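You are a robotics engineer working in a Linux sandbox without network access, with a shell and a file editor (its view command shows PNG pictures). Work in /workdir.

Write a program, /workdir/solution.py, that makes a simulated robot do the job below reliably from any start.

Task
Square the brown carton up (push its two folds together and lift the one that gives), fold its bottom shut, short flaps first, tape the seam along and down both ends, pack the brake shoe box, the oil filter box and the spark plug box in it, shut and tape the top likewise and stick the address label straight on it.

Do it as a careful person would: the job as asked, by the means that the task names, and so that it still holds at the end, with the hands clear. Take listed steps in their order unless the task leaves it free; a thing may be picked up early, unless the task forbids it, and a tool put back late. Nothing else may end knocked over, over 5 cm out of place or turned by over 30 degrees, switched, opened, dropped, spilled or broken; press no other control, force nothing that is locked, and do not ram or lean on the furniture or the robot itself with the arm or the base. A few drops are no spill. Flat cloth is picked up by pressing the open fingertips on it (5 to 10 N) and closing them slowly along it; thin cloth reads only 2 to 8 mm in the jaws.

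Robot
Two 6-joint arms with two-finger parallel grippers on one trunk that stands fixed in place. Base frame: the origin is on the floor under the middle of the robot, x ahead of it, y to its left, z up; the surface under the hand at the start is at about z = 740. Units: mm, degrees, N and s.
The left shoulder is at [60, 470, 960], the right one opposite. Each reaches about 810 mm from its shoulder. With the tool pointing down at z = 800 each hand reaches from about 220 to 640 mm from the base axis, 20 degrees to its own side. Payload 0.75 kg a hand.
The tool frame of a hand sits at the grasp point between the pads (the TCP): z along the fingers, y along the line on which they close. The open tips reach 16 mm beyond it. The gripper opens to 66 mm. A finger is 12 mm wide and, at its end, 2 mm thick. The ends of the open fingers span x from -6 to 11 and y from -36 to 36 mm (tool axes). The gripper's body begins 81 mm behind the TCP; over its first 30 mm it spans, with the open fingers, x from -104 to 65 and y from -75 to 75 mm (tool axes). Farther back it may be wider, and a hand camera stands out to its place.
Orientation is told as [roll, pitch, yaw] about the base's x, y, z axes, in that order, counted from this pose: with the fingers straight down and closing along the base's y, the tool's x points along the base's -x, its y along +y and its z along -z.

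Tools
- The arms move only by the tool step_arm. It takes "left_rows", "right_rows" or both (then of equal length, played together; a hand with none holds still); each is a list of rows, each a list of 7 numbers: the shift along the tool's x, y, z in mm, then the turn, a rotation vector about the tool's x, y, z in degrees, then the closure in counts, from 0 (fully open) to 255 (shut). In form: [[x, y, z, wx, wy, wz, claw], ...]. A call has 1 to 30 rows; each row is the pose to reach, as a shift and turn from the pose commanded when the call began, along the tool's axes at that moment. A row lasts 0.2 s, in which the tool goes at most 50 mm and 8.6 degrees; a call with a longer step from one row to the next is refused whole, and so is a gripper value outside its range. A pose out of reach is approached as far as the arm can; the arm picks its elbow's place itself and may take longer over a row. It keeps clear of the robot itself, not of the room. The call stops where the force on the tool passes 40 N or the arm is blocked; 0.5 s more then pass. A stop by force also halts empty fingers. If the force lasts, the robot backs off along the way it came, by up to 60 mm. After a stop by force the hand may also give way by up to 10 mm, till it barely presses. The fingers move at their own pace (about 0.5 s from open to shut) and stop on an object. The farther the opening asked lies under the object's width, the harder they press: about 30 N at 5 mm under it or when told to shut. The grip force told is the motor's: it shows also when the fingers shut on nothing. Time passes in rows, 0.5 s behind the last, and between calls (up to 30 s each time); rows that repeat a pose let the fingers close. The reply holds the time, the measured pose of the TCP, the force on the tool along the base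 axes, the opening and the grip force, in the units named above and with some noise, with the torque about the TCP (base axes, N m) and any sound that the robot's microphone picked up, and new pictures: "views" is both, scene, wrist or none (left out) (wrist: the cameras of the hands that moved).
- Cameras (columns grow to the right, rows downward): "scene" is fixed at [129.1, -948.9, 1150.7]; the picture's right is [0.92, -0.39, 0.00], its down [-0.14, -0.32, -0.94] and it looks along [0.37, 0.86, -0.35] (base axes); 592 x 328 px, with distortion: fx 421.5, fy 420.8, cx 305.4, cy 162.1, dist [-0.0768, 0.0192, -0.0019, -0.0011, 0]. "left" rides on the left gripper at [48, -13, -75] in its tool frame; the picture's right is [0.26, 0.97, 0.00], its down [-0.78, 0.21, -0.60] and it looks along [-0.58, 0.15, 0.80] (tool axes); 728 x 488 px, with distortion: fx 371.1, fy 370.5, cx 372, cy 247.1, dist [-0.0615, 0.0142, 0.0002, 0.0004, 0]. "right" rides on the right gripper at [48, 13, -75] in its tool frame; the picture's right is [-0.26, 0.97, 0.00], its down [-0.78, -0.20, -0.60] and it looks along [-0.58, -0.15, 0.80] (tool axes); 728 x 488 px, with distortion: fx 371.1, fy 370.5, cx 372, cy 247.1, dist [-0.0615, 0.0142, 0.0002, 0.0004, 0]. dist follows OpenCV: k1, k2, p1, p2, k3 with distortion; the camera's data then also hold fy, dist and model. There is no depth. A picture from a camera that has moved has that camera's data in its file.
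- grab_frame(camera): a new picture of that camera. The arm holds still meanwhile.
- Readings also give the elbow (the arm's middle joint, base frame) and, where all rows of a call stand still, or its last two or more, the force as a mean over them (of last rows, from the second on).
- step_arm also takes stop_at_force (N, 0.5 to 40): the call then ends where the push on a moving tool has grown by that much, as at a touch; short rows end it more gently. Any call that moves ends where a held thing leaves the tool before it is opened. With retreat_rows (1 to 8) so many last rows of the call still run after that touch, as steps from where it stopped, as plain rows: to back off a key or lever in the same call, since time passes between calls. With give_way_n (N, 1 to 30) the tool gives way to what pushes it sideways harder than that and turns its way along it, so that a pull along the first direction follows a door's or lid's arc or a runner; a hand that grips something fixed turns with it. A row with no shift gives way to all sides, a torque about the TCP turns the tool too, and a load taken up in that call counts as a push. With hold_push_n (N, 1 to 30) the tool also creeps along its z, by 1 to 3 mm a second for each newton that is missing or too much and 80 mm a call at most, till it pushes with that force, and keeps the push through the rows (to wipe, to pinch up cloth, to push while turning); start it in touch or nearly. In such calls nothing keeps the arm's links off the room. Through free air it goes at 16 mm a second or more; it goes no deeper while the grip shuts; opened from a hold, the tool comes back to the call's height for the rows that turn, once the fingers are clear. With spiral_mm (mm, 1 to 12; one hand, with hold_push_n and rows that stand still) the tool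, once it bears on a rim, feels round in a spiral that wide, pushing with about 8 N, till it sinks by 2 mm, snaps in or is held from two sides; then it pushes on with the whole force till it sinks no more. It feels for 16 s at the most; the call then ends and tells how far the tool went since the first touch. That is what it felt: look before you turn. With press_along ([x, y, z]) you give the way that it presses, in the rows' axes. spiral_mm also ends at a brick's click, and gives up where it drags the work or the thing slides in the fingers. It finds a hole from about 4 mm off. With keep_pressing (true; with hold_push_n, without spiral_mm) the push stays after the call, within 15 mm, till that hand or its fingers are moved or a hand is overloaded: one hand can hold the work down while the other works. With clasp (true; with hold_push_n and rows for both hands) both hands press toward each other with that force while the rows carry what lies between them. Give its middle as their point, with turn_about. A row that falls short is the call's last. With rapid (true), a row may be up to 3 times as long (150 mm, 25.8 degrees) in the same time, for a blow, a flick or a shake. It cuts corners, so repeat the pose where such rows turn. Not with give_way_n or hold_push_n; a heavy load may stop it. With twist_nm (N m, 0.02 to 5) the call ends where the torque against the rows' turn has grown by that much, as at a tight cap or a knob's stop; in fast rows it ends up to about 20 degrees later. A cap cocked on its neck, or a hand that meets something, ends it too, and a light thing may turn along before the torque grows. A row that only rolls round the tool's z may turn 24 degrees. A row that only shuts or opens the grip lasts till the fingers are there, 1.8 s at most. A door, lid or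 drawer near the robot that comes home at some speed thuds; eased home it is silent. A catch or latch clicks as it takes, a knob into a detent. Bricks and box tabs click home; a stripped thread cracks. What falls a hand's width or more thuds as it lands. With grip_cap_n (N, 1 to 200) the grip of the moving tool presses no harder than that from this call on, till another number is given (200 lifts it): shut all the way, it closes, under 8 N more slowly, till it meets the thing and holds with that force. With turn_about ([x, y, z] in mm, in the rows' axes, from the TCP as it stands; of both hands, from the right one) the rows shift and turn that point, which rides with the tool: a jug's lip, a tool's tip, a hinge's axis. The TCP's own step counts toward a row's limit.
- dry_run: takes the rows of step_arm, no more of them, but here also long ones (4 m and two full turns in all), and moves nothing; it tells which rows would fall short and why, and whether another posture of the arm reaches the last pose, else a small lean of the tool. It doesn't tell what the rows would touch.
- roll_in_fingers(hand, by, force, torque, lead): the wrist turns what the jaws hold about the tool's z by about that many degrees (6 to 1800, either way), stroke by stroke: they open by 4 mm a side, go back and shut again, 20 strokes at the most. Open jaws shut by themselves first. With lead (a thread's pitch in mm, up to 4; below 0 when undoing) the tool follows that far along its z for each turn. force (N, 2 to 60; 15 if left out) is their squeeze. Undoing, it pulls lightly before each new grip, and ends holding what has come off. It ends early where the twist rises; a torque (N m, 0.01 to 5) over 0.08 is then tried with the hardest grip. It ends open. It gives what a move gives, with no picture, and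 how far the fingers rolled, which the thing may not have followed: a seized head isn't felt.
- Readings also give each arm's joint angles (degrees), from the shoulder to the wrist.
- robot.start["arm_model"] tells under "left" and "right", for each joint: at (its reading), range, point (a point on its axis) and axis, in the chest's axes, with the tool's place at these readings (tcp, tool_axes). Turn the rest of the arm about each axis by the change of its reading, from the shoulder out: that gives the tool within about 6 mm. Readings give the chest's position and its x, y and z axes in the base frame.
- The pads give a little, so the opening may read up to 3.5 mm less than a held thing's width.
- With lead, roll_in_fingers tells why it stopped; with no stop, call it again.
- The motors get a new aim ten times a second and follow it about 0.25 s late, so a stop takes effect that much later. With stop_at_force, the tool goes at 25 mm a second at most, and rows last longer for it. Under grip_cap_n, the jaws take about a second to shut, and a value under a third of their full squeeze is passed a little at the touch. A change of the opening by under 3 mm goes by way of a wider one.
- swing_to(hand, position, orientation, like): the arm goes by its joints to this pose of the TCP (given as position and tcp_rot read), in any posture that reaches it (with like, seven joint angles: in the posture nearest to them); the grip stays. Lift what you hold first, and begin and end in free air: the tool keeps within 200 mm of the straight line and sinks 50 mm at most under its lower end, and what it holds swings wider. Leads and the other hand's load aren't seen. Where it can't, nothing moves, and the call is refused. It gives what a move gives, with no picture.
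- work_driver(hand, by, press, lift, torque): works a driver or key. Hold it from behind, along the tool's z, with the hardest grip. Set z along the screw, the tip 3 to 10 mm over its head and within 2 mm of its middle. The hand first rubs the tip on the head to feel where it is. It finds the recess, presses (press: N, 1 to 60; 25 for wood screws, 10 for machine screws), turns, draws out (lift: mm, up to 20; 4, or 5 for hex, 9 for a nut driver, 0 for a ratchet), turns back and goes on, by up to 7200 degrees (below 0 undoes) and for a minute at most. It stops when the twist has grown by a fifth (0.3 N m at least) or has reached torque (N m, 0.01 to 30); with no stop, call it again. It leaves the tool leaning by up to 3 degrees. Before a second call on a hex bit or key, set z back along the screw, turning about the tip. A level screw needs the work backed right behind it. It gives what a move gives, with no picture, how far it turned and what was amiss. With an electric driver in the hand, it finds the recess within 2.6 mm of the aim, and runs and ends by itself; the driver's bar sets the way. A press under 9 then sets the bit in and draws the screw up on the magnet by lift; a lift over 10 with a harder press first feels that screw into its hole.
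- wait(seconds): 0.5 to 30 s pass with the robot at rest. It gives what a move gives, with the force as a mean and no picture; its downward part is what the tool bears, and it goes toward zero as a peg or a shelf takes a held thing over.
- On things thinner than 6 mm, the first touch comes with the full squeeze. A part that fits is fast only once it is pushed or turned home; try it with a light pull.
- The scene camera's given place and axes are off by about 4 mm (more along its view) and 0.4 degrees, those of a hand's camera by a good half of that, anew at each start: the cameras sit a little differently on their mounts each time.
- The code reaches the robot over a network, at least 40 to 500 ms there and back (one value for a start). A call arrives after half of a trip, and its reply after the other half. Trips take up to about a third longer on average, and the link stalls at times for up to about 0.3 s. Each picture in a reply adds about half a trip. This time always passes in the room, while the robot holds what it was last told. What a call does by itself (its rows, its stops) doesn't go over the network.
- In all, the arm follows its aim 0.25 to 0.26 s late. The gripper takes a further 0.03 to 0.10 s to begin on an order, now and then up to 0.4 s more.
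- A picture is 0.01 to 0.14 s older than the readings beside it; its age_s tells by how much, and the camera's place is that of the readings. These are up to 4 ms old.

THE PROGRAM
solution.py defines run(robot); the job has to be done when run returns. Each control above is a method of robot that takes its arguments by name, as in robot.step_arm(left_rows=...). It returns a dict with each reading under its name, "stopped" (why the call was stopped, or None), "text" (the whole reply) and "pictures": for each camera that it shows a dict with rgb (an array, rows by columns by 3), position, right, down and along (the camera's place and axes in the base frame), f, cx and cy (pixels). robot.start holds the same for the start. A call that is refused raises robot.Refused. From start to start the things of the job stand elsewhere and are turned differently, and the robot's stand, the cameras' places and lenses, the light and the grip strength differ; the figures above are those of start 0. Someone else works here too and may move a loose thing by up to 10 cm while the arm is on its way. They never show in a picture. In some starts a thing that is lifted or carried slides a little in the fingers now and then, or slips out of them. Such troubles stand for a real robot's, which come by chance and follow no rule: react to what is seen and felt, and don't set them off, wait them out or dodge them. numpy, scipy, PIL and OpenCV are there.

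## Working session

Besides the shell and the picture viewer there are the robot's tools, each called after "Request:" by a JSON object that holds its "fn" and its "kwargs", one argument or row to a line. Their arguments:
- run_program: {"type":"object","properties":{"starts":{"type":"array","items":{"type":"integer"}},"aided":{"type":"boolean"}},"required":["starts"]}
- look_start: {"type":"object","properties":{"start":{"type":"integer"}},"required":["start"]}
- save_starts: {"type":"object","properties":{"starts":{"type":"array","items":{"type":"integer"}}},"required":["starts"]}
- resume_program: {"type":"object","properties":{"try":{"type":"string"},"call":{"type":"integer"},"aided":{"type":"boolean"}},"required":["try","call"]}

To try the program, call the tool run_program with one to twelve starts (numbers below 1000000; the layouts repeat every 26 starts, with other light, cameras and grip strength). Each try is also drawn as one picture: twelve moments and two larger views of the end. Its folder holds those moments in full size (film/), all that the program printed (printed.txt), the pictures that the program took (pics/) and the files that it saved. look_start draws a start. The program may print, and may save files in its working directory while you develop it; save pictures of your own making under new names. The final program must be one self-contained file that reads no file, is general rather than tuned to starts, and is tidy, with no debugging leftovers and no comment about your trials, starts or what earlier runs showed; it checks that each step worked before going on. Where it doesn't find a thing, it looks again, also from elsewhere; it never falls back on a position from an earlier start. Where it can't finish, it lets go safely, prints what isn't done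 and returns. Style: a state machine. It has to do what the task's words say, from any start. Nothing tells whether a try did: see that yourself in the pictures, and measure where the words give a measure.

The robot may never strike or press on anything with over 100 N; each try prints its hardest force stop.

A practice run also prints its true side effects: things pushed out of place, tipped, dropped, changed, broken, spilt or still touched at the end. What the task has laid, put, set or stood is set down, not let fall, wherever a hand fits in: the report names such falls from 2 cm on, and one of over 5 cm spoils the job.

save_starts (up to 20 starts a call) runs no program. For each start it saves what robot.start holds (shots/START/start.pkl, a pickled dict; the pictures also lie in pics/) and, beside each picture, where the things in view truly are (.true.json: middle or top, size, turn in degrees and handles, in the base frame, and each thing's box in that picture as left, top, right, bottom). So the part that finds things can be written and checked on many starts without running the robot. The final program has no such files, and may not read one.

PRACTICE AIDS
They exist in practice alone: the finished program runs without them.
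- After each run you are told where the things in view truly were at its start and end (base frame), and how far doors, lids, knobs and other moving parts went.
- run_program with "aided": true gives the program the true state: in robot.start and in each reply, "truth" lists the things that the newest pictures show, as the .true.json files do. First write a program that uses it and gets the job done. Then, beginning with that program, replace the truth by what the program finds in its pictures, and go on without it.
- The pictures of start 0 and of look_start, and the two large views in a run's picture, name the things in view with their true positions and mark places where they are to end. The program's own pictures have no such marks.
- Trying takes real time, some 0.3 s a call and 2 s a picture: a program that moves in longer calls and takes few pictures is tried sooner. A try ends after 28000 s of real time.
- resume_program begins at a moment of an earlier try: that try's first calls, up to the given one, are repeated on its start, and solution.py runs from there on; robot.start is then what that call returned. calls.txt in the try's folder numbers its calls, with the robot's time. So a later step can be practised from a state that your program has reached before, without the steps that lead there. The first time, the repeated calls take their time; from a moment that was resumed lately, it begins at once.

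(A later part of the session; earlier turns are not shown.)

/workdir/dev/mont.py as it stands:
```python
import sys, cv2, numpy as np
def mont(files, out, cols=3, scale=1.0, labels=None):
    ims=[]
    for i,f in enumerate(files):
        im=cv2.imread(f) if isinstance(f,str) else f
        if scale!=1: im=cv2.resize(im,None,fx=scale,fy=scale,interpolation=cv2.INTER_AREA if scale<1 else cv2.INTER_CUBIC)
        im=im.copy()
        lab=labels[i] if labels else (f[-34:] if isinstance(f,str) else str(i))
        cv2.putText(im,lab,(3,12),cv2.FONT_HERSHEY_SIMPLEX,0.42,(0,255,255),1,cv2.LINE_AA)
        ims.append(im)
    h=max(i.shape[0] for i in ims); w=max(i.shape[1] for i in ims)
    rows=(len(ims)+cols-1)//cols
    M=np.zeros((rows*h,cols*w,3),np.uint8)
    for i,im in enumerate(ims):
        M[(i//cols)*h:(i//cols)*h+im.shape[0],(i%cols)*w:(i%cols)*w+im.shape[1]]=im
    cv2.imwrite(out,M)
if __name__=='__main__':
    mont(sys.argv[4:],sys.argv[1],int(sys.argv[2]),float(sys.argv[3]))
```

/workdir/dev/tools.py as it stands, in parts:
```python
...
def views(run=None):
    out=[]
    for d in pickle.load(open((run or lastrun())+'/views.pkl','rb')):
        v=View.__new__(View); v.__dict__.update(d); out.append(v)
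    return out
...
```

Request:
{"fn": "run_program", "kwargs": {
  "starts": [0,1,2,5,6,10,12,13,17,20,21,22],
  "aided": true
}}

```text
start 0: the program ran to its end; ended at 64 s after 29 calls; force stops 0; side effects: none; picture: runs/051_start0/film.png
truly, at the start (base frame, mm): brown carton middle [451.0, -229.0, 742.0], turned -75.0 degrees; brake shoe box middle [408.0, 72.0, 757.0], turned 19.0 degrees; brown carton inside top [408.0, -240.0, 818.0], turned -75.0 degrees; oil filter box middle [293.0, -15.0, 760.0], turned 180.0 degrees; spark plug box middle [275.0, 156.0, 752.0], turned 144.0 degrees; address label middle [529.0, 9.0, 815.0], turned -81.0 degrees; brown carton back bottom flap middle [403.0, -397.0, 751.0], turned to 0.0 degrees (shut 90.0, open 0.0); brown carton back wall middle [489.0, -374.0, 751.0], turned to 178.0 degrees (shut 90.0, open 0.0); brown carton front bottom flap middle [365.0, -252.0, 742.0], turned to 0.0 degrees (shut 90.0, open 0.0); brown carton left bottom flap middle [360.0, -217.0, 748.0], turned to 0.0 degrees (shut 90.0, open 0.0); brown carton left wall middle [442.0, -195.0, 748.0], turned to 2.0 degrees (shut 90.0, open 0.0); brown carton right bottom flap middle [416.0, -430.0, 744.0], turned to -0.0 degrees (shut 90.0, open 0.0); brown carton right wall middle [498.0, -408.0, 744.0], turned to 2.0 degrees (shut 90.0, open 0.0); brown carton back top flap middle [575.0, -352.0, 751.0], turned to 0.0 degrees (shut 90.0, open 0.0); label feeder middle [555.0, 13.0, 777.0], turned -81.0 degrees; brown carton front top flap middle [537.0, -207.0, 742.0], turned to 0.0 degrees (shut 90.0, open 0.0)
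truly, at the end (base frame, mm): brown carton middle [451.0, -229.0, 742.0], turned -75.0 degrees; brake shoe box middle [408.0, 72.0, 757.0], turned 19.0 degrees; brown carton inside top [408.0, -240.0, 818.0], turned -75.0 degrees; oil filter box middle [293.0, -15.0, 760.0], turned 180.0 degrees; spark plug box middle [275.0, 156.0, 752.0], turned 144.0 degrees; address label middle [529.0, 9.0, 815.0], turned -81.0 degrees; brown carton back bottom flap middle [403.0, -397.0, 751.0], turned to 0.0 degrees (shut 90.0, open 0.0); brown carton right bottom flap middle [416.0, -430.0, 744.0], turned to -0.0 degrees (shut 90.0, open 0.0); red tape gun middle [441.0, -646.0, 769.0], turned 34.0 degrees; brown carton back wall middle [489.0, -374.0, 751.0], turned to 178.0 degrees (shut 90.0, open 0.0); brown carton right wall middle [498.0, -408.0, 744.0], turned to 2.0 degrees (shut 90.0, open 0.0); brown carton front bottom flap middle [365.0, -252.0, 742.0], turned to 0.0 degrees (shut 90.0, open 0.0); brown carton left bottom flap middle [360.0, -217.0, 748.0], turned to 0.0 degrees (shut 90.0, open 0.0); brown carton right top flap middle [580.0, -387.0, 744.0], turned to -0.0 degrees (shut 90.0, open 0.0); brown carton back top flap middle [575.0, -352.0, 751.0], turned to 0.0 degrees (shut 90.0, open 0.0); brown carton left wall middle [442.0, -195.0, 748.0], turned to 2.0 degrees (shut 90.0, open 0.0)
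truly, parts that move: brown carton back bottom flap turns from 90 (shut) to 0 (open) degrees: 0 at the start, 0 to 0 on the way, 0 at the end; brown carton back wall turns from 90 (shut) to 0 (open) degrees: 178 at the start, 178 to 178 on the way, 178 at the end; brown carton front bottom flap turns from 90 (shut) to 0 (open) degrees: 0 at the start, 0 to 0 on the way, 0 at the end; brown carton left bottom flap turns from 90 (shut) to 0 (open) degrees: 0 at the start, 0 to 0 on the way, 0 at the end; brown carton left wall turns from 90 (shut) to 0 (open) degrees: 2 at the start, 2 to 2 on the way, 2 at the end; brown carton right bottom flap turns from 90 (shut) to 0 (open) degrees: -0 at the start, -0 to -0 on the way, -0 at the end; brown carton right wall turns from 90 (shut) to 0 (open) degrees: 2 at the start, 2 to 2 on the way, 2 at the end; brown carton back top flap turns from 90 (shut) to 0 (open) degrees: 0 at the start, 0 to 0 on the way, 0 at the end

start 1: the program ran to its end; ended at 64 s after 29 calls; force stops 0; side effects: none; picture: runs/051_start1/film.png
truly, at the start (base frame, mm): brown carton middle [496.0, -253.0, 742.0], turned -109.0 degrees; brake shoe box middle [485.0, 39.0, 757.0], turned 107.0 degrees; brown carton inside top [454.0, -238.0, 818.0], turned -109.0 degrees; oil filter box middle [580.0, 181.0, 760.0], turned 10.0 degrees; spark plug box middle [405.0, -64.0, 752.0], turned 8.0 degrees; address label middle [585.0, -22.0, 815.0], turned -96.0 degrees; brown carton back bottom flap middle [362.0, -365.0, 751.0], turned to 0.0 degrees (shut 90.0, open 0.0); brown carton front bottom flap middle [412.0, -223.0, 742.0], turned to 0.0 degrees (shut 90.0, open 0.0); brown carton back wall middle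 [446.0, -394.0, 751.0], turned to 178.0 degrees (shut 90.0, open 0.0); brown carton left bottom flap middle [427.0, -191.0, 748.0], turned to 0.0 degrees (shut 90.0, open 0.0); brown carton left wall middle [507.0, -220.0, 748.0], turned to 2.0 degrees (shut 90.0, open 0.0); brown carton back top flap middle [530.0, -424.0, 751.0], turned to 0.0 degrees (shut 90.0, open 0.0); brown carton front top flap middle [580.0, -282.0, 742.0], turned to 0.0 degrees (shut 90.0, open 0.0); brown carton left top flap middle [588.0, -248.0, 748.0], turned to 0.0 degrees (shut 90.0, open 0.0); label feeder middle [611.0, -24.0, 777.0], turned -96.0 degrees; red tape gun middle [513.0, -665.0, 769.0], turned 18.0 degrees
truly, at the end (base frame, mm): brown carton middle [496.0, -253.0, 742.0], turned -109.0 degrees; brake shoe box middle [485.0, 39.0, 757.0], turned 107.0 degrees; brown carton inside top [454.0, -238.0, 818.0], turned -109.0 degrees; oil filter box middle [580.0, 181.0, 760.0], turned 10.0 degrees; spark plug box middle [405.0, -64.0, 752.0], turned 8.0 degrees; address label middle [585.0, -22.0, 815.0], turned -96.0 degrees; brown carton back bottom flap middle [362.0, -365.0, 751.0], turned to 0.0 degrees (shut 90.0, open 0.0); brown carton back wall middle [446.0, -394.0, 751.0], turned to 178.0 degrees (shut 90.0, open 0.0); brown carton back top flap middle [530.0, -424.0, 751.0], turned to 0.0 degrees (shut 90.0, open 0.0); red tape gun middle [513.0, -665.0, 769.0], turned 18.0 degrees; brown carton front bottom flap middle [412.0, -223.0, 742.0], turned to 0.0 degrees (shut 90.0, open 0.0); brown carton left bottom flap middle [427.0, -191.0, 748.0], turned to 0.0 degrees (shut 90.0, open 0.0); brown carton left wall middle [507.0, -220.0, 748.0], turned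 to 2.0 degrees (shut 90.0, open 0.0); brown carton front top flap middle [580.0, -282.0, 742.0], turned to 0.0 degrees (shut 90.0, open 0.0); brown carton left top flap middle [588.0, -248.0, 748.0], turned to 0.0 degrees (shut 90.0, open 0.0)
truly, parts that move: brown carton back bottom flap turns from 90 (shut) to 0 (open) degrees: 0 at the start, 0 to 0 on the way, 0 at the end; brown carton front bottom flap turns from 90 (shut) to 0 (open) degrees: 0 at the start, 0 to 0 on the way, 0 at the end; brown carton back wall turns from 90 (shut) to 0 (open) degrees: 178 at the start, 178 to 178 on the way, 178 at the end; brown carton left bottom flap turns from 90 (shut) to 0 (open) degrees: 0 at the start, 0 to 0 on the way, 0 at the end; brown carton left wall turns from 90 (shut) to 0 (open) degrees: 2 at the start, 2 to 2 on the way, 2 at the end; brown carton back top flap turns from 90 (shut) to 0 (open) degrees: 0 at the start, 0 to 0 on the way, 0 at the end; brown carton front top flap turns from 90 (shut) to 0 (open) degrees: 0 at the start, 0 to 0 on the way, 0 at the end; brown carton left top flap turns from 90 (shut) to 0 (open) degrees: 0 at the start, 0 to 0 on the way, 0 at the end

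start 2: the program ran to its end; ended at 76 s after 29 calls; force stops 0; side effects: none; picture: runs/051_start2/film.png
truly, at the start (base frame, mm): brown carton middle [340.0, -125.0, 742.0], turned -90.0 degrees; brake shoe box middle [421.0, 254.0, 757.0], turned -86.0 degrees; brown carton inside top [295.0, -125.0, 818.0], turned -90.0 degrees; oil filter box middle [210.0, 121.0, 760.0], turned 74.0 degrees; spark plug box middle [336.0, 25.0, 752.0], turned -151.0 degrees; address label middle [445.0, 120.0, 815.0], turned -90.0 degrees; label feeder middle [471.0, 120.0, 777.0], turned -90.0 degrees; red tape gun middle [364.0, -526.0, 769.0], turned 10.0 degrees; brown carton back top flap middle [429.0, -275.0, 751.0], turned to 0.0 degrees (shut 90.0, open 0.0); brown carton back wall middle [340.0, -275.0, 751.0], turned to 178.0 degrees (shut 90.0, open 0.0); brown carton left top flap middle [425.0, -90.0, 748.0], turned to 0.0 degrees (shut 90.0, open 0.0); brown carton left wall middle [340.0, -90.0, 748.0], turned to 2.0 degrees (shut 90.0, open 0.0); brown carton left bottom flap middle [255.0, -90.0, 748.0], turned to 0.0 degrees (shut 90.0, open 0.0); leaflet middle [729.0, -200.0, 873.0], turned -90.0 degrees; brown carton front top flap middle [429.0, -125.0, 742.0], turned to 0.0 degrees (shut 90.0, open 0.0); brown carton back bottom flap middle [251.0, -275.0, 751.0], turned to 0.0 degrees (shut 90.0, open 0.0)
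truly, at the end (base frame, mm): brown carton middle [340.0, -125.0, 742.0], turned -90.0 degrees; brake shoe box middle [421.0, 254.0, 757.0], turned -86.0 degrees; brown carton inside top [295.0, -125.0, 818.0], turned -90.0 degrees; oil filter box middle [210.0, 121.0, 760.0], turned 74.0 degrees; spark plug box middle [336.0, 25.0, 752.0], turned -151.0 degrees; address label middle [445.0, 120.0, 815.0], turned -90.0 degrees; red tape gun middle [364.0, -526.0, 769.0], turned 10.0 degrees; brown carton right wall middle [340.0, -310.0, 744.0], turned to 2.0 degrees (shut 90.0, open 0.0); brown carton back wall middle [340.0, -275.0, 751.0], turned to 178.0 degrees (shut 90.0, open 0.0); brown carton right top flap middle [425.0, -310.0, 744.0], turned to -0.0 degrees (shut 90.0, open 0.0); brown carton back bottom flap middle [251.0, -275.0, 751.0], turned to 0.0 degrees (shut 90.0, open 0.0); brown carton back top flap middle [429.0, -275.0, 751.0], turned to 0.0 degrees (shut 90.0, open 0.0)
truly, parts that move: brown carton back top flap turns from 90 (shut) to 0 (open) degrees: 0 at the start, 0 to 0 on the way, 0 at the end; brown carton back wall turns from 90 (shut) to 0 (open) degrees: 178 at the start, 178 to 178 on the way, 178 at the end; brown carton left top flap turns from 90 (shut) to 0 (open) degrees: 0 at the start, 0 to 0 on the way, 0 at the end; brown carton left wall turns from 90 (shut) to 0 (open) degrees: 2 at the start, 2 to 2 on the way, 2 at the end; brown carton left bottom flap turns from 90 (shut) to 0 (open) degrees: 0 at the start, 0 to 0 on the way, 0 at the end; brown carton front top flap turns from 90 (shut) to 0 (open) degrees: 0 at the start, 0 to 0 on the way, 0 at the end; brown carton back bottom flap turns from 90 (shut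) to 0 (open) degrees: 0 at the start, 0 to 0 on the way, 0 at the end; brown carton front bottom flap turns from 90 (shut) to 0 (open) degrees: 0 at the start, 0 to 0 on the way, 0 at the end

start 5: the program ran to its end; ended at 68 s after 29 calls; force stops 0; side effects: none; picture: runs/051_start5/film.png
truly, at the start (base frame, mm): brown carton middle [372.0, -103.0, 742.0], turned -74.0 degrees; brake shoe box middle [261.0, 172.0, 757.0], turned -42.0 degrees; brown carton inside top [330.0, -116.0, 818.0], turned -74.0 degrees; oil filter box middle [375.0, 332.0, 760.0], turned -121.0 degrees; spark plug box middle [413.0, 73.0, 752.0], turned -168.0 degrees; address label middle [481.0, 185.0, 815.0], turned -81.0 degrees; brown carton left bottom flap middle [281.0, -93.0, 748.0], turned to 0.0 degrees (shut 90.0, open 0.0); brown carton left wall middle [363.0, -69.0, 748.0], turned to 2.0 degrees (shut 90.0, open 0.0); brown carton front bottom flap middle [287.0, -128.0, 742.0], turned to 0.0 degrees (shut 90.0, open 0.0); brown carton back bottom flap middle [329.0, -272.0, 751.0], turned to 0.0 degrees (shut 90.0, open 0.0); brown carton left top flap middle [444.0, -46.0, 748.0], turned to 0.0 degrees (shut 90.0, open 0.0); brown carton back wall middle [414.0, -247.0, 751.0], turned to 178.0 degrees (shut 90.0, open 0.0); brown carton front top flap middle [458.0, -79.0, 742.0], turned to 0.0 degrees (shut 90.0, open 0.0); label feeder middle [507.0, 189.0, 777.0], turned -81.0 degrees; brown carton back top flap middle [499.0, -223.0, 751.0], turned to 0.0 degrees (shut 90.0, open 0.0); leaflet middle [662.0, -126.0, 873.0], turned -81.0 degrees
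truly, at the end (base frame, mm): brown carton middle [372.0, -103.0, 742.0], turned -74.0 degrees; brake shoe box middle [261.0, 172.0, 757.0], turned -42.0 degrees; brown carton inside top [330.0, -116.0, 818.0], turned -74.0 degrees; oil filter box middle [375.0, 332.0, 760.0], turned -121.0 degrees; spark plug box middle [413.0, 73.0, 752.0], turned -168.0 degrees; address label middle [481.0, 185.0, 815.0], turned -81.0 degrees; red tape gun middle [470.0, -484.0, 769.0], turned -7.0 degrees; brown carton right bottom flap middle [342.0, -305.0, 744.0], turned to -0.0 degrees (shut 90.0, open 0.0); brown carton back bottom flap middle [329.0, -272.0, 751.0], turned to 0.0 degrees (shut 90.0, open 0.0); brown carton right wall middle [424.0, -281.0, 744.0], turned to 2.0 degrees (shut 90.0, open 0.0); brown carton back wall middle [414.0, -247.0, 751.0], turned to 178.0 degrees (shut 90.0, open 0.0); brown carton back top flap middle [499.0, -223.0, 751.0], turned to 0.0 degrees (shut 90.0, open 0.0); label feeder middle [507.0, 189.0, 777.0], turned -81.0 degrees
truly, parts that move: brown carton left bottom flap turns from 90 (shut) to 0 (open) degrees: 0 at the start, 0 to 0 on the way, 0 at the end; brown carton left wall turns from 90 (shut) to 0 (open) degrees: 2 at the start, 2 to 2 on the way, 2 at the end; brown carton front bottom flap turns from 90 (shut) to 0 (open) degrees: 0 at the start, 0 to 0 on the way, 0 at the end; brown carton back bottom flap turns from 90 (shut) to 0 (open) degrees: 0 at the start, 0 to 0 on the way, 0 at the end; brown carton left top flap turns from 90 (shut) to 0 (open) degrees: 0 at the start, 0 to 0 on the way, 0 at the end; brown carton back wall turns from 90 (shut) to 0 (open) degrees: 178 at the start, 178 to 178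 on the way, 178 at the end; brown carton front top flap turns from 90 (shut) to 0 (open) degrees: 0 at the start, 0 to 0 on the way, 0 at the end; brown carton back top flap turns from 90 (shut) to 0 (open) degrees: 0 at the start, 0 to 0 on the way, 0 at the end

start 6: the program ran to its end; ended at 65 s after 29 calls; force stops 0; side effects: none; picture: runs/051_start6/film.png
truly, at the start (base frame, mm): brown carton middle [490.0, -75.0, 742.0], turned -90.0 degrees; brake shoe box middle [463.0, 193.0, 757.0], turned 47.0 degrees; brown carton inside top [445.0, -75.0, 818.0], turned -90.0 degrees; oil filter box middle [466.0, 339.0, 760.0], turned -93.0 degrees; spark plug box middle [429.0, 62.0, 752.0], turned -11.0 degrees; address label middle [595.0, 170.0, 815.0], turned -90.0 degrees; brown carton front bottom flap middle [401.0, -75.0, 742.0], turned to 0.0 degrees (shut 90.0, open 0.0); brown carton back bottom flap middle [401.0, -225.0, 751.0], turned to 0.0 degrees (shut 90.0, open 0.0); brown carton left bottom flap middle [405.0, -40.0, 748.0], turned to 0.0 degrees (shut 90.0, open 0.0); brown carton back wall middle [490.0, -225.0, 751.0], turned to 178.0 degrees (shut 90.0, open 0.0); brown carton left wall middle [490.0, -40.0, 748.0], turned to 2.0 degrees (shut 90.0, open 0.0); brown carton front top flap middle [579.0, -75.0, 742.0], turned to 0.0 degrees (shut 90.0, open 0.0); brown carton left top flap middle [575.0, -40.0, 748.0], turned to 0.0 degrees (shut 90.0, open 0.0); brown carton back top flap middle [579.0, -225.0, 751.0], turned to 0.0 degrees (shut 90.0, open 0.0); label feeder middle [621.0, 170.0, 777.0], turned -90.0 degrees; red tape gun middle [514.0, -476.0, 769.0], turned 10.0 degrees
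truly, at the end (base frame, mm): brown carton middle [490.0, -75.0, 742.0], turned -90.0 degrees; brake shoe box middle [463.0, 193.0, 757.0], turned 47.0 degrees; brown carton inside top [445.0, -75.0, 818.0], turned -90.0 degrees; oil filter box middle [466.0, 339.0, 760.0], turned -93.0 degrees; spark plug box middle [429.0, 62.0, 752.0], turned -11.0 degrees; address label middle [595.0, 170.0, 815.0], turned -90.0 degrees; red tape gun middle [514.0, -476.0, 769.0], turned 10.0 degrees; brown carton right bottom flap middle [405.0, -260.0, 744.0], turned to -0.0 degrees (shut 90.0, open 0.0); brown carton back bottom flap middle [401.0, -225.0, 751.0], turned to 0.0 degrees (shut 90.0, open 0.0); brown carton right wall middle [490.0, -260.0, 744.0], turned to 2.0 degrees (shut 90.0, open 0.0); brown carton back wall middle [490.0, -225.0, 751.0], turned to 178.0 degrees (shut 90.0, open 0.0); brown carton right top flap middle [575.0, -260.0, 744.0], turned to -0.0 degrees (shut 90.0, open 0.0)
truly, parts that move: brown carton front bottom flap turns from 90 (shut) to 0 (open) degrees: 0 at the start, 0 to 0 on the way, 0 at the end; brown carton back bottom flap turns from 90 (shut) to 0 (open) degrees: 0 at the start, 0 to 0 on the way, 0 at the end; brown carton left bottom flap turns from 90 (shut) to 0 (open) degrees: 0 at the start, 0 to 0 on the way, 0 at the end; brown carton back wall turns from 90 (shut) to 0 (open) degrees: 178 at the start, 178 to 178 on the way, 178 at the end; brown carton left wall turns from 90 (shut) to 0 (open) degrees: 2 at the start, 2 to 2 on the way, 2 at the end; brown carton front top flap turns from 90 (shut) to 0 (open) degrees: 0 at the start, 0 to 0 on the way, 0 at the end; brown carton left top flap turns from 90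 (shut) to 0 (open) degrees: 0 at the start, 0 to 0 on the way, 0 at the end; brown carton back top flap turns from 90 (shut) to 0 (open) degrees: 0 at the start, 0 to 0 on the way, 0 at the end

start 10: the program ran to its end; ended at 66 s after 29 calls; force stops 0; side effects: none; picture: runs/051_start10/film.png
truly, at the start (base frame, mm): brown carton middle [266.0, -115.0, 742.0], turned -84.0 degrees; brake shoe box middle [324.0, 99.0, 757.0], turned -40.0 degrees; brown carton inside top [222.0, -120.0, 818.0], turned -84.0 degrees; oil filter box middle [389.0, 241.0, 760.0], turned 60.0 degrees; spark plug box middle [309.0, 276.0, 752.0], turned 103.0 degrees; address label middle [520.0, 83.0, 815.0], turned -90.0 degrees; brown carton left top flap middle [347.0, -72.0, 748.0], turned to 0.0 degrees (shut 90.0, open 0.0); brown carton front top flap middle [355.0, -106.0, 742.0], turned to 0.0 degrees (shut 90.0, open 0.0); brown carton left wall middle [263.0, -80.0, 748.0], turned to 2.0 degrees (shut 90.0, open 0.0); brown carton back top flap middle [370.0, -255.0, 751.0], turned to 0.0 degrees (shut 90.0, open 0.0); brown carton back wall middle [282.0, -264.0, 751.0], turned to 178.0 degrees (shut 90.0, open 0.0); brown carton left bottom flap middle [178.0, -89.0, 748.0], turned to 0.0 degrees (shut 90.0, open 0.0); brown carton back bottom flap middle [193.0, -273.0, 751.0], turned to 0.0 degrees (shut 90.0, open 0.0); label feeder middle [546.0, 83.0, 777.0], turned -90.0 degrees; leaflet middle [656.0, -281.0, 873.0], turned -96.0 degrees; red tape gun middle [352.0, -496.0, 769.0], turned 22.0 degrees
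truly, at the end (base frame, mm): brown carton middle [266.0, -115.0, 742.0], turned -84.0 degrees; brake shoe box middle [324.0, 99.0, 757.0], turned -40.0 degrees; brown carton inside top [222.0, -120.0, 818.0], turned -84.0 degrees; oil filter box middle [389.0, 241.0, 760.0], turned 60.0 degrees; spark plug box middle [309.0, 276.0, 752.0], turned 103.0 degrees; address label middle [520.0, 83.0, 815.0], turned -90.0 degrees; red tape gun middle [352.0, -496.0, 769.0], turned 22.0 degrees; brown carton right top flap middle [370.0, -291.0, 744.0], turned to -0.0 degrees (shut 90.0, open 0.0); brown carton back wall middle [282.0, -264.0, 751.0], turned to 178.0 degrees (shut 90.0, open 0.0); brown carton back top flap middle [370.0, -255.0, 751.0], turned to 0.0 degrees (shut 90.0, open 0.0); brown carton back bottom flap middle [193.0, -273.0, 751.0], turned to 0.0 degrees (shut 90.0, open 0.0); leaflet middle [656.0, -281.0, 873.0], turned -96.0 degrees
truly, parts that move: brown carton left top flap turns from 90 (shut) to 0 (open) degrees: 0 at the start, 0 to 0 on the way, 0 at the end; brown carton front top flap turns from 90 (shut) to 0 (open) degrees: 0 at the start, 0 to 0 on the way, 0 at the end; brown carton left wall turns from 90 (shut) to 0 (open) degrees: 2 at the start, 2 to 2 on the way, 2 at the end; brown carton back top flap turns from 90 (shut) to 0 (open) degrees: 0 at the start, 0 to 0 on the way, 0 at the end; brown carton back wall turns from 90 (shut) to 0 (open) degrees: 178 at the start, 178 to 178 on the way, 178 at the end; brown carton left bottom flap turns from 90 (shut) to 0 (open) degrees: 0 at the start, 0 to 0 on the way, 0 at the end; brown carton back bottom flap turns from 90 (shut) to 0 (open) degrees: 0 at the start, 0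 to 0 on the way, 0 at the end; brown carton front bottom flap turns from 90 (shut) to 0 (open) degrees: 0 at the start, 0 to 0 on the way, 0 at the end

start 12: the program ran to its end; ended at 67 s after 29 calls; force stops 0; side effects: none; picture: runs/051_start12/film.png
truly, at the start (base frame, mm): brake shoe box middle [284.0, 284.0, 757.0], turned -134.0 degrees; brown carton inside top [310.0, -49.0, 818.0], turned -57.0 degrees; oil filter box middle [418.0, 360.0, 760.0], turned -6.0 degrees; spark plug box middle [259.0, 156.0, 752.0], turned -103.0 degrees; address label middle [445.0, 188.0, 815.0], turned -102.0 degrees; brown carton left wall middle [329.0, 5.0, 748.0], turned to 2.0 degrees (shut 90.0, open 0.0); brown carton left bottom flap middle [257.0, -41.0, 748.0], turned to 0.0 degrees (shut 90.0, open 0.0); brown carton front bottom flap middle [273.0, -73.0, 742.0], turned to 0.0 degrees (shut 90.0, open 0.0); brown carton back wall middle [429.0, -151.0, 751.0], turned to 178.0 degrees (shut 90.0, open 0.0); brown carton left top flap middle [400.0, 51.0, 748.0], turned to 0.0 degrees (shut 90.0, open 0.0); brown carton front top flap middle [423.0, 23.0, 742.0], turned to 0.0 degrees (shut 90.0, open 0.0); brown carton back bottom flap middle [354.0, -199.0, 751.0], turned to 0.0 degrees (shut 90.0, open 0.0); brown carton back top flap middle [504.0, -103.0, 751.0], turned to 0.0 degrees (shut 90.0, open 0.0); brown carton right wall middle [448.0, -181.0, 744.0], turned to 2.0 degrees (shut 90.0, open 0.0); brown carton right bottom flap middle [376.0, -226.0, 744.0], turned to -0.0 degrees (shut 90.0, open 0.0); brown carton right top flap middle [519.0, -135.0, 744.0], turned to -0.0 degrees (shut 90.0, open 0.0)
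truly, at the end (base frame, mm): brown carton middle [348.0, -25.0, 742.0], turned -57.0 degrees; brake shoe box middle [284.0, 284.0, 757.0], turned -134.0 degrees; brown carton inside top [310.0, -49.0, 818.0], turned -57.0 degrees; oil filter box middle [418.0, 360.0, 760.0], turned -6.0 degrees; spark plug box middle [259.0, 156.0, 752.0], turned -103.0 degrees; address label middle [445.0, 188.0, 815.0], turned -102.0 degrees; red tape gun middle [366.0, -440.0, 769.0], turned -5.0 degrees; brown carton right bottom flap middle [376.0, -226.0, 744.0], turned to -0.0 degrees (shut 90.0, open 0.0); brown carton back bottom flap middle [354.0, -199.0, 751.0], turned to 0.0 degrees (shut 90.0, open 0.0); label feeder middle [471.0, 182.0, 777.0], turned -102.0 degrees; brown carton right wall middle [448.0, -181.0, 744.0], turned to 2.0 degrees (shut 90.0, open 0.0); brown carton back wall middle [429.0, -151.0, 751.0], turned to 178.0 degrees (shut 90.0, open 0.0)
truly, parts that move: brown carton left wall turns from 90 (shut) to 0 (open) degrees: 2 at the start, 2 to 2 on the way, 2 at the end; brown carton left bottom flap turns from 90 (shut) to 0 (open) degrees: 0 at the start, 0 to 0 on the way, 0 at the end; brown carton front bottom flap turns from 90 (shut) to 0 (open) degrees: 0 at the start, 0 to 0 on the way, 0 at the end; brown carton back wall turns from 90 (shut) to 0 (open) degrees: 178 at the start, 178 to 178 on the way, 178 at the end; brown carton left top flap turns from 90 (shut) to 0 (open) degrees: 0 at the start, 0 to 0 on the way, 0 at the end; brown carton front top flap turns from 90 (shut) to 0 (open) degrees: 0 at the start, 0 to 0 on the way, 0 at the end; brown carton back bottom flap turns from 90 (shut) to 0 (open) degrees: 0 at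 the start, 0 to 0 on the way, 0 at the end; brown carton back top flap turns from 90 (shut) to 0 (open) degrees: 0 at the start, 0 to 0 on the way, 0 at the end

start 13: the program ran to its end; ended at 67 s after 29 calls; force stops 0; side effects: none; picture: runs/051_start13/film.png
truly, at the start (base frame, mm): brake shoe box middle [358.0, 152.0, 757.0], turned -7.0 degrees; brown carton inside top [216.0, -184.0, 818.0], turned -74.0 degrees; oil filter box middle [288.0, 294.0, 760.0], turned 88.0 degrees; spark plug box middle [385.0, 19.0, 752.0], turned 100.0 degrees; address label middle [474.0, 61.0, 815.0], turned -94.0 degrees; brown carton back top flap middle [386.0, -291.0, 751.0], turned to 0.0 degrees (shut 90.0, open 0.0); brown carton back wall middle [300.0, -315.0, 751.0], turned to 178.0 degrees (shut 90.0, open 0.0); label feeder middle [500.0, 59.0, 777.0], turned -94.0 degrees; brown carton front top flap middle [344.0, -147.0, 742.0], turned to 0.0 degrees (shut 90.0, open 0.0); brown carton left top flap middle [331.0, -114.0, 748.0], turned to 0.0 degrees (shut 90.0, open 0.0); brown carton left wall middle [249.0, -138.0, 748.0], turned to 2.0 degrees (shut 90.0, open 0.0); brown carton back bottom flap middle [215.0, -340.0, 751.0], turned to 0.0 degrees (shut 90.0, open 0.0); leaflet middle [706.0, -226.0, 873.0], turned -91.0 degrees; brown carton left bottom flap middle [167.0, -161.0, 748.0], turned to 0.0 degrees (shut 90.0, open 0.0); red tape gun middle [436.0, -565.0, 769.0], turned -8.0 degrees
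truly, at the end (base frame, mm): brown carton middle [259.0, -171.0, 742.0], turned -74.0 degrees; brake shoe box middle [358.0, 152.0, 757.0], turned -7.0 degrees; brown carton inside top [216.0, -184.0, 818.0], turned -74.0 degrees; oil filter box middle [288.0, 294.0, 760.0], turned 88.0 degrees; spark plug box middle [385.0, 19.0, 752.0], turned 100.0 degrees; address label middle [474.0, 61.0, 815.0], turned -94.0 degrees; red tape gun middle [436.0, -565.0, 769.0], turned -8.0 degrees; brown carton back wall middle [300.0, -315.0, 751.0], turned to 178.0 degrees (shut 90.0, open 0.0); brown carton right top flap middle [392.0, -326.0, 744.0], turned to -0.0 degrees (shut 90.0, open 0.0); brown carton back bottom flap middle [215.0, -340.0, 751.0], turned to 0.0 degrees (shut 90.0, open 0.0); brown carton back top flap middle [386.0, -291.0, 751.0], turned to 0.0 degrees (shut 90.0, open 0.0); brown carton front top flap middle [344.0, -147.0, 742.0], turned to 0.0 degrees (shut 90.0, open 0.0); brown carton left wall middle [249.0, -138.0, 748.0], turned to 2.0 degrees (shut 90.0, open 0.0)
truly, parts that move: brown carton back top flap turns from 90 (shut) to 0 (open) degrees: 0 at the start, 0 to 0 on the way, 0 at the end; brown carton back wall turns from 90 (shut) to 0 (open) degrees: 178 at the start, 178 to 178 on the way, 178 at the end; brown carton front top flap turns from 90 (shut) to 0 (open) degrees: 0 at the start, 0 to 0 on the way, 0 at the end; brown carton left top flap turns from 90 (shut) to 0 (open) degrees: 0 at the start, 0 to 0 on the way, 0 at the end; brown carton left wall turns from 90 (shut) to 0 (open) degrees: 2 at the start, 2 to 2 on the way, 2 at the end; brown carton back bottom flap turns from 90 (shut) to 0 (open) degrees: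 0 at the start, 0 to 0 on the way, 0 at the end; brown carton left bottom flap turns from 90 (shut) to 0 (open) degrees: 0 at the start, 0 to 0 on the way, 0 at the end; brown carton front bottom flap turns from 90 (shut) to 0 (open) degrees: 0 at the start, 0 to 0 on the way, 0 at the end

start 17: the program ran to its end; ended at 65 s after 29 calls; force stops 0; side effects: none; picture: runs/051_start17/film.png
truly, at the start (base frame, mm): brown carton middle [417.0, -198.0, 742.0], turned -105.0 degrees; brake shoe box middle [275.0, 75.0, 757.0], turned 0.0 degrees; brown carton inside top [374.0, -186.0, 818.0], turned -105.0 degrees; oil filter box middle [291.0, 206.0, 760.0], turned 67.0 degrees; spark plug box middle [259.0, -6.0, 752.0], turned 167.0 degrees; address label middle [445.0, 70.0, 815.0], turned -90.0 degrees; label feeder middle [471.0, 70.0, 777.0], turned -90.0 degrees; brown carton front bottom flap middle [332.0, -175.0, 742.0], turned to 0.0 degrees (shut 90.0, open 0.0); brown carton left bottom flap middle [345.0, -142.0, 748.0], turned to 0.0 degrees (shut 90.0, open 0.0); brown carton back bottom flap middle [292.0, -319.0, 751.0], turned to 0.0 degrees (shut 90.0, open 0.0); brown carton left wall middle [427.0, -164.0, 748.0], turned to 2.0 degrees (shut 90.0, open 0.0); brown carton back wall middle [378.0, -343.0, 751.0], turned to 178.0 degrees (shut 90.0, open 0.0); brown carton front top flap middle [503.0, -221.0, 742.0], turned to 0.0 degrees (shut 90.0, open 0.0); brown carton left top flap middle [509.0, -187.0, 748.0], turned to 0.0 degrees (shut 90.0, open 0.0); brown carton back top flap middle [464.0, -366.0, 751.0], turned to 0.0 degrees (shut 90.0, open 0.0); leaflet middle [729.0, -250.0, 873.0], turned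 -90.0 degrees
truly, at the end (base frame, mm): brown carton middle [417.0, -198.0, 742.0], turned -105.0 degrees; brake shoe box middle [275.0, 75.0, 757.0], turned 0.0 degrees; brown carton inside top [374.0, -186.0, 818.0], turned -105.0 degrees; oil filter box middle [291.0, 206.0, 760.0], turned 67.0 degrees; spark plug box middle [259.0, -6.0, 752.0], turned 167.0 degrees; address label middle [445.0, 70.0, 815.0], turned -90.0 degrees; red tape gun middle [364.0, -576.0, 769.0], turned 10.0 degrees; brown carton right wall middle [369.0, -377.0, 744.0], turned to 2.0 degrees (shut 90.0, open 0.0); brown carton back wall middle [378.0, -343.0, 751.0], turned to 178.0 degrees (shut 90.0, open 0.0); brown carton back bottom flap middle [292.0, -319.0, 751.0], turned to 0.0 degrees (shut 90.0, open 0.0); brown carton back top flap middle [464.0, -366.0, 751.0], turned to 0.0 degrees (shut 90.0, open 0.0); brown carton front bottom flap middle [332.0, -175.0, 742.0], turned to 0.0 degrees (shut 90.0, open 0.0); brown carton front top flap middle [503.0, -221.0, 742.0], turned to 0.0 degrees (shut 90.0, open 0.0); brown carton left wall middle [427.0, -164.0, 748.0], turned to 2.0 degrees (shut 90.0, open 0.0); brown carton left bottom flap middle [345.0, -142.0, 748.0], turned to 0.0 degrees (shut 90.0, open 0.0); brown carton left top flap middle [509.0, -187.0, 748.0], turned to 0.0 degrees (shut 90.0, open 0.0)
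truly, parts that move: brown carton front bottom flap turns from 90 (shut) to 0 (open) degrees: 0 at the start, 0 to 0 on the way, 0 at the end; brown carton left bottom flap turns from 90 (shut) to 0 (open) degrees: 0 at the start, 0 to 0 on the way, 0 at the end; brown carton back bottom flap turns from 90 (shut) to 0 (open) degrees: 0 at the start, 0 to 0 on the way, 0 at the end; brown carton left wall turns from 90 (shut) to 0 (open) degrees: 2 at the start, 2 to 2 on the way, 2 at the end; brown carton back wall turns from 90 (shut) to 0 (open) degrees: 178 at the start, 178 to 178 on the way, 178 at the end; brown carton front top flap turns from 90 (shut) to 0 (open) degrees: 0 at the start, 0 to 0 on the way, 0 at the end; brown carton left top flap turns from 90 (shut) to 0 (open) degrees: 0 at the start, 0 to 0 on the way, 0 at the end; brown carton back top flap turns from 90 (shut) to 0 (open) degrees: 0 at the start, 0 to 0 on the way, 0 at the end

start 20: the program ran to its end; ended at 75 s after 29 calls; force stops 0; side effects: none; picture: runs/051_start20/film.png
truly, at the start (base frame, mm): brown carton middle [397.0, -103.0, 742.0], turned -66.0 degrees; brake shoe box middle [475.0, 146.0, 757.0], turned -130.0 degrees; brown carton inside top [356.0, -121.0, 818.0], turned -66.0 degrees; oil filter box middle [341.0, 168.0, 760.0], turned 57.0 degrees; spark plug box middle [492.0, 293.0, 752.0], turned -27.0 degrees; address label middle [617.0, 99.0, 815.0], turned -88.0 degrees; brown carton front bottom flap middle [316.0, -139.0, 742.0], turned to 0.0 degrees (shut 90.0, open 0.0); brown carton back bottom flap middle [377.0, -276.0, 751.0], turned to 0.0 degrees (shut 90.0, open 0.0); brown carton back wall middle [458.0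, -240.0, 751.0], turned to 178.0 degrees (shut 90.0, open 0.0); brown carton left bottom flap middle [305.0, -106.0, 748.0], turned to 0.0 degrees (shut 90.0, open 0.0); brown carton left wall middle [382.0, -71.0, 748.0], turned to 2.0 degrees (shut 90.0, open 0.0); brown carton front top flap middle [478.0, -67.0, 742.0], turned to 0.0 degrees (shut 90.0, open 0.0); brown carton back top flap middle [539.0, -204.0, 751.0], turned to 0.0 degrees (shut 90.0, open 0.0); brown carton left top flap middle [460.0, -36.0, 748.0], turned to 0.0 degrees (shut 90.0, open 0.0); label feeder middle [643.0, 100.0, 777.0], turned -88.0 degrees; red tape gun middle [550.0, -485.0, 769.0], turned 7.0 degrees
truly, at the end (base frame, mm): brown carton middle [397.0, -103.0, 742.0], turned -66.0 degrees; brake shoe box middle [475.0, 146.0, 757.0], turned -130.0 degrees; brown carton inside top [356.0, -121.0, 818.0], turned -66.0 degrees; oil filter box middle [341.0, 168.0, 760.0], turned 57.0 degrees; spark plug box middle [492.0, 293.0, 752.0], turned -27.0 degrees; address label middle [617.0, 99.0, 815.0], turned -88.0 degrees; brown carton right bottom flap middle [395.0, -307.0, 744.0], turned to -0.0 degrees (shut 90.0, open 0.0); brown carton back bottom flap middle [377.0, -276.0, 751.0], turned to 0.0 degrees (shut 90.0, open 0.0); red tape gun middle [550.0, -485.0, 769.0], turned 7.0 degrees; brown carton back wall middle [458.0, -240.0, 751.0], turned to 178.0 degrees (shut 90.0, open 0.0); brown carton front bottom flap middle [316.0, -139.0, 742.0], turned to 0.0 degrees (shut 90.0, open 0.0); brown carton back top flap middle [539.0, -204.0, 751.0], turned to 0.0 degrees (shut 90.0, open 0.0)
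truly, parts that move: brown carton front bottom flap turns from 90 (shut) to 0 (open) degrees: 0 at the start, 0 to 0 on the way, 0 at the end; brown carton back bottom flap turns from 90 (shut) to 0 (open) degrees: 0 at the start, 0 to 0 on the way, 0 at the end; brown carton back wall turns from 90 (shut) to 0 (open) degrees: 178 at the start, 178 to 178 on the way, 178 at the end; brown carton left bottom flap turns from 90 (shut) to 0 (open) degrees: 0 at the start, 0 to 0 on the way, 0 at the end; brown carton left wall turns from 90 (shut) to 0 (open) degrees: 2 at the start, 2 to 2 on the way, 2 at the end; brown carton front top flap turns from 90 (shut) to 0 (open) degrees: 0 at the start, 0 to 0 on the way, 0 at the end; brown carton back top flap turns from 90 (shut) to 0 (open) degrees: 0 at the start, 0 to 0 on the way, 0 at the end; brown carton left top flap turns from 90 (shut) to 0 (open) degrees: 0 at the start, 0 to 0 on the way, 0 at the end

start 21: the program ran to its end; ended at 70 s after 29 calls; force stops 0; side effects: none; picture: runs/051_start21/film.png
truly, at the start (base frame, mm): brown carton middle [385.0, -258.0, 742.0], turned 3.0 degrees; brake shoe box middle [367.0, 164.0, 757.0], turned 86.0 degrees; brown carton inside top [388.0, -302.0, 818.0], turned 3.0 degrees; oil filter box middle [456.0, 120.0, 760.0], turned 29.0 degrees; spark plug box middle [417.0, -15.0, 752.0], turned -70.0 degrees; address label middle [568.0, -4.0, 815.0], turned -71.0 degrees; brown carton left wall middle [350.0, -260.0, 748.0], turned to 2.0 degrees (shut 90.0, open 0.0); brown carton left bottom flap middle [355.0, -344.0, 748.0], turned to 0.0 degrees (shut 90.0, open 0.0); brown carton front bottom flap middle [390.0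, -346.0, 742.0], turned to 0.0 degrees (shut 90.0, open 0.0); brown carton left top flap middle [346.0, -175.0, 748.0], turned to 0.0 degrees (shut 90.0, open 0.0); brown carton front top flap middle [380.0, -169.0, 742.0], turned to 0.0 degrees (shut 90.0, open 0.0); brown carton back wall middle [535.0, -249.0, 751.0], turned to 178.0 degrees (shut 90.0, open 0.0); brown carton back bottom flap middle [540.0, -338.0, 751.0], turned to 0.0 degrees (shut 90.0, open 0.0); brown carton back top flap middle [530.0, -161.0, 751.0], turned to 0.0 degrees (shut 90.0, open 0.0); label feeder middle [593.0, 4.0, 777.0], turned -71.0 degrees; brown carton right top flap middle [565.0, -162.0, 744.0], turned to -0.0 degrees (shut 90.0, open 0.0)
truly, at the end (base frame, mm): brown carton middle [385.0, -258.0, 742.0], turned 3.0 degrees; brake shoe box middle [367.0, 164.0, 757.0], turned 86.0 degrees; brown carton inside top [388.0, -302.0, 818.0], turned 3.0 degrees; oil filter box middle [456.0, 120.0, 760.0], turned 29.0 degrees; spark plug box middle [417.0, -15.0, 752.0], turned -70.0 degrees; address label middle [568.0, -4.0, 815.0], turned -71.0 degrees; brown carton left bottom flap middle [355.0, -344.0, 748.0], turned to 0.0 degrees (shut 90.0, open 0.0); brown carton front bottom flap middle [390.0, -346.0, 742.0], turned to 0.0 degrees (shut 90.0, open 0.0); red tape gun middle [492.0, -532.0, 769.0], turned -3.0 degrees; brown carton left wall middle [350.0, -260.0, 748.0], turned to 2.0 degrees (shut 90.0, open 0.0); brown carton back bottom flap middle [540.0, -338.0, 751.0], turned to 0.0 degrees (shut 90.0, open 0.0); brown carton left top flap middle [346.0, -175.0, 748.0], turned to 0.0 degrees (shut 90.0, open 0.0); brown carton back wall middle [535.0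, -249.0, 751.0], turned to 178.0 degrees (shut 90.0, open 0.0); brown carton front top flap middle [380.0, -169.0, 742.0], turned to 0.0 degrees (shut 90.0, open 0.0)
truly, parts that move: brown carton left wall turns from 90 (shut) to 0 (open) degrees: 2 at the start, 2 to 2 on the way, 2 at the end; brown carton left bottom flap turns from 90 (shut) to 0 (open) degrees: 0 at the start, 0 to 0 on the way, 0 at the end; brown carton front bottom flap turns from 90 (shut) to 0 (open) degrees: 0 at the start, 0 to 0 on the way, 0 at the end; brown carton left top flap turns from 90 (shut) to 0 (open) degrees: 0 at the start, 0 to 0 on the way, 0 at the end; brown carton front top flap turns from 90 (shut) to 0 (open) degrees: 0 at the start, 0 to 0 on the way, 0 at the end; brown carton back wall turns from 90 (shut) to 0 (open) degrees: 178 at the start, 178 to 178 on the way, 178 at the end; brown carton back bottom flap turns from 90 (shut) to 0 (open) degrees: 0 at the start, 0 to 0 on the way, 0 at the end; brown carton back top flap turns from 90 (shut) to 0 (open) degrees: 0 at the start, 0 to 0 on the way, 0 at the end

start 22: the program ran to its end; ended at 71 s after 29 calls; force stops 0; side effects: none; picture: runs/051_start22/film.png
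truly, at the start (base frame, mm): brown carton middle [490.0, -125.0, 742.0], turned -90.0 degrees; brake shoe box middle [415.0, 309.0, 757.0], turned 2.0 degrees; brown carton inside top [445.0, -125.0, 818.0], turned -90.0 degrees; oil filter box middle [403.0, 202.0, 760.0], turned -46.0 degrees; spark plug box middle [491.0, 28.0, 752.0], turned -175.0 degrees; address label middle [595.0, 120.0, 815.0], turned -90.0 degrees; brown carton left bottom flap middle [405.0, -90.0, 748.0], turned to 0.0 degrees (shut 90.0, open 0.0); brown carton front bottom flap middle [401.0, -125.0, 742.0], turned to 0.0 degrees (shut 90.0, open 0.0); brown carton left wall middle [490.0, -90.0, 748.0], turned to 2.0 degrees (shut 90.0, open 0.0); brown carton back bottom flap middle [401.0, -275.0, 751.0], turned to 0.0 degrees (shut 90.0, open 0.0); brown carton right bottom flap middle [405.0, -310.0, 744.0], turned to -0.0 degrees (shut 90.0, open 0.0); brown carton back wall middle [490.0, -275.0, 751.0], turned to 178.0 degrees (shut 90.0, open 0.0); brown carton left top flap middle [575.0, -90.0, 748.0], turned to 0.0 degrees (shut 90.0, open 0.0); brown carton front top flap middle [579.0, -125.0, 742.0], turned to 0.0 degrees (shut 90.0, open 0.0); brown carton right wall middle [490.0, -310.0, 744.0], turned to 2.0 degrees (shut 90.0, open 0.0); label feeder middle [621.0, 120.0, 777.0], turned -90.0 degrees
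truly, at the end (base frame, mm): brown carton middle [490.0, -125.0, 742.0], turned -90.0 degrees; brake shoe box middle [415.0, 309.0, 757.0], turned 2.0 degrees; brown carton inside top [445.0, -125.0, 818.0], turned -90.0 degrees; oil filter box middle [403.0, 202.0, 760.0], turned -46.0 degrees; spark plug box middle [491.0, 28.0, 752.0], turned -175.0 degrees; address label middle [595.0, 120.0, 815.0], turned -90.0 degrees; brown carton right bottom flap middle [405.0, -310.0, 744.0], turned to -0.0 degrees (shut 90.0, open 0.0); red tape gun middle [514.0, -526.0, 769.0], turned 10.0 degrees; brown carton back bottom flap middle [401.0, -275.0, 751.0], turned to 0.0 degrees (shut 90.0, open 0.0); brown carton right wall middle [490.0, -310.0, 744.0], turned to 2.0 degrees (shut 90.0, open 0.0); brown carton back wall middle [490.0, -275.0, 751.0], turned to 178.0 degrees (shut 90.0, open 0.0); brown carton right top flap middle [575.0, -310.0, 744.0], turned to -0.0 degrees (shut 90.0, open 0.0); brown carton back top flap middle [579.0, -275.0, 751.0], turned to 0.0 degrees (shut 90.0, open 0.0)
truly, parts that move: brown carton left bottom flap turns from 90 (shut) to 0 (open) degrees: 0 at the start, 0 to 0 on the way, 0 at the end; brown carton front bottom flap turns from 90 (shut) to 0 (open) degrees: 0 at the start, 0 to 0 on the way, 0 at the end; brown carton left wall turns from 90 (shut) to 0 (open) degrees: 2 at the start, 2 to 2 on the way, 2 at the end; brown carton back bottom flap turns from 90 (shut) to 0 (open) degrees: 0 at the start, 0 to 0 on the way, 0 at the end; brown carton right bottom flap turns from 90 (shut) to 0 (open) degrees: -0 at the start, -0 to -0 on the way, -0 at the end; brown carton back wall turns from 90 (shut) to 0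 (open) degrees: 178 at the start, 178 to 178 on the way, 178 at the end; brown carton left top flap turns from 90 (shut) to 0 (open) degrees: 0 at the start, 0 to 0 on the way, 0 at the end; brown carton front top flap turns from 90 (shut) to 0 (open) degrees: 0 at the start, 0 to 0 on the way, 0 at the end
```

```bash
cd /workdir/runs; for d in 051_*; do echo $d $(tail -1 $d/out.txt) $(stat -c %y $d/views.pkl | cut -c12-19); done; cd ../dev; cat > /tmp/m.py <<'E'
exec(open('/workdir/dev/tools.py').read())
V=views('/workdir/runs/051_start5')
mont([v.rgb[...,::-1] for v in V[:12]],'/workdir/view/a.png',4,0.62)
E
python3 /tmp/m.py
```

```text
051_start0 74.06117963790894 1.592070895 09:28:26
051_start1 76.35959529876709 1.38749031 09:27:48
051_start10 77.54230213165283 1.499282672 09:28:31
051_start12 79.151700258255 1.401854099 09:27:51
051_start13 73.6139817237854 1.081997204 09:29:07
051_start17 72.87158679962158 1.139999913 09:29:02
051_start2 85.48745656013489 1.479315688 09:27:59
051_start20 78.75523495674133 1.421620187 09:29:13
051_start21 79.13206434249878 1.496708249 09:28:31
051_start22 80.34914970397949 1.526527795 09:28:30
051_start5 73.44495034217834 1.16425812 09:29:05
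051_start6 77.97686648368835 1.33826683 09:27:50
```

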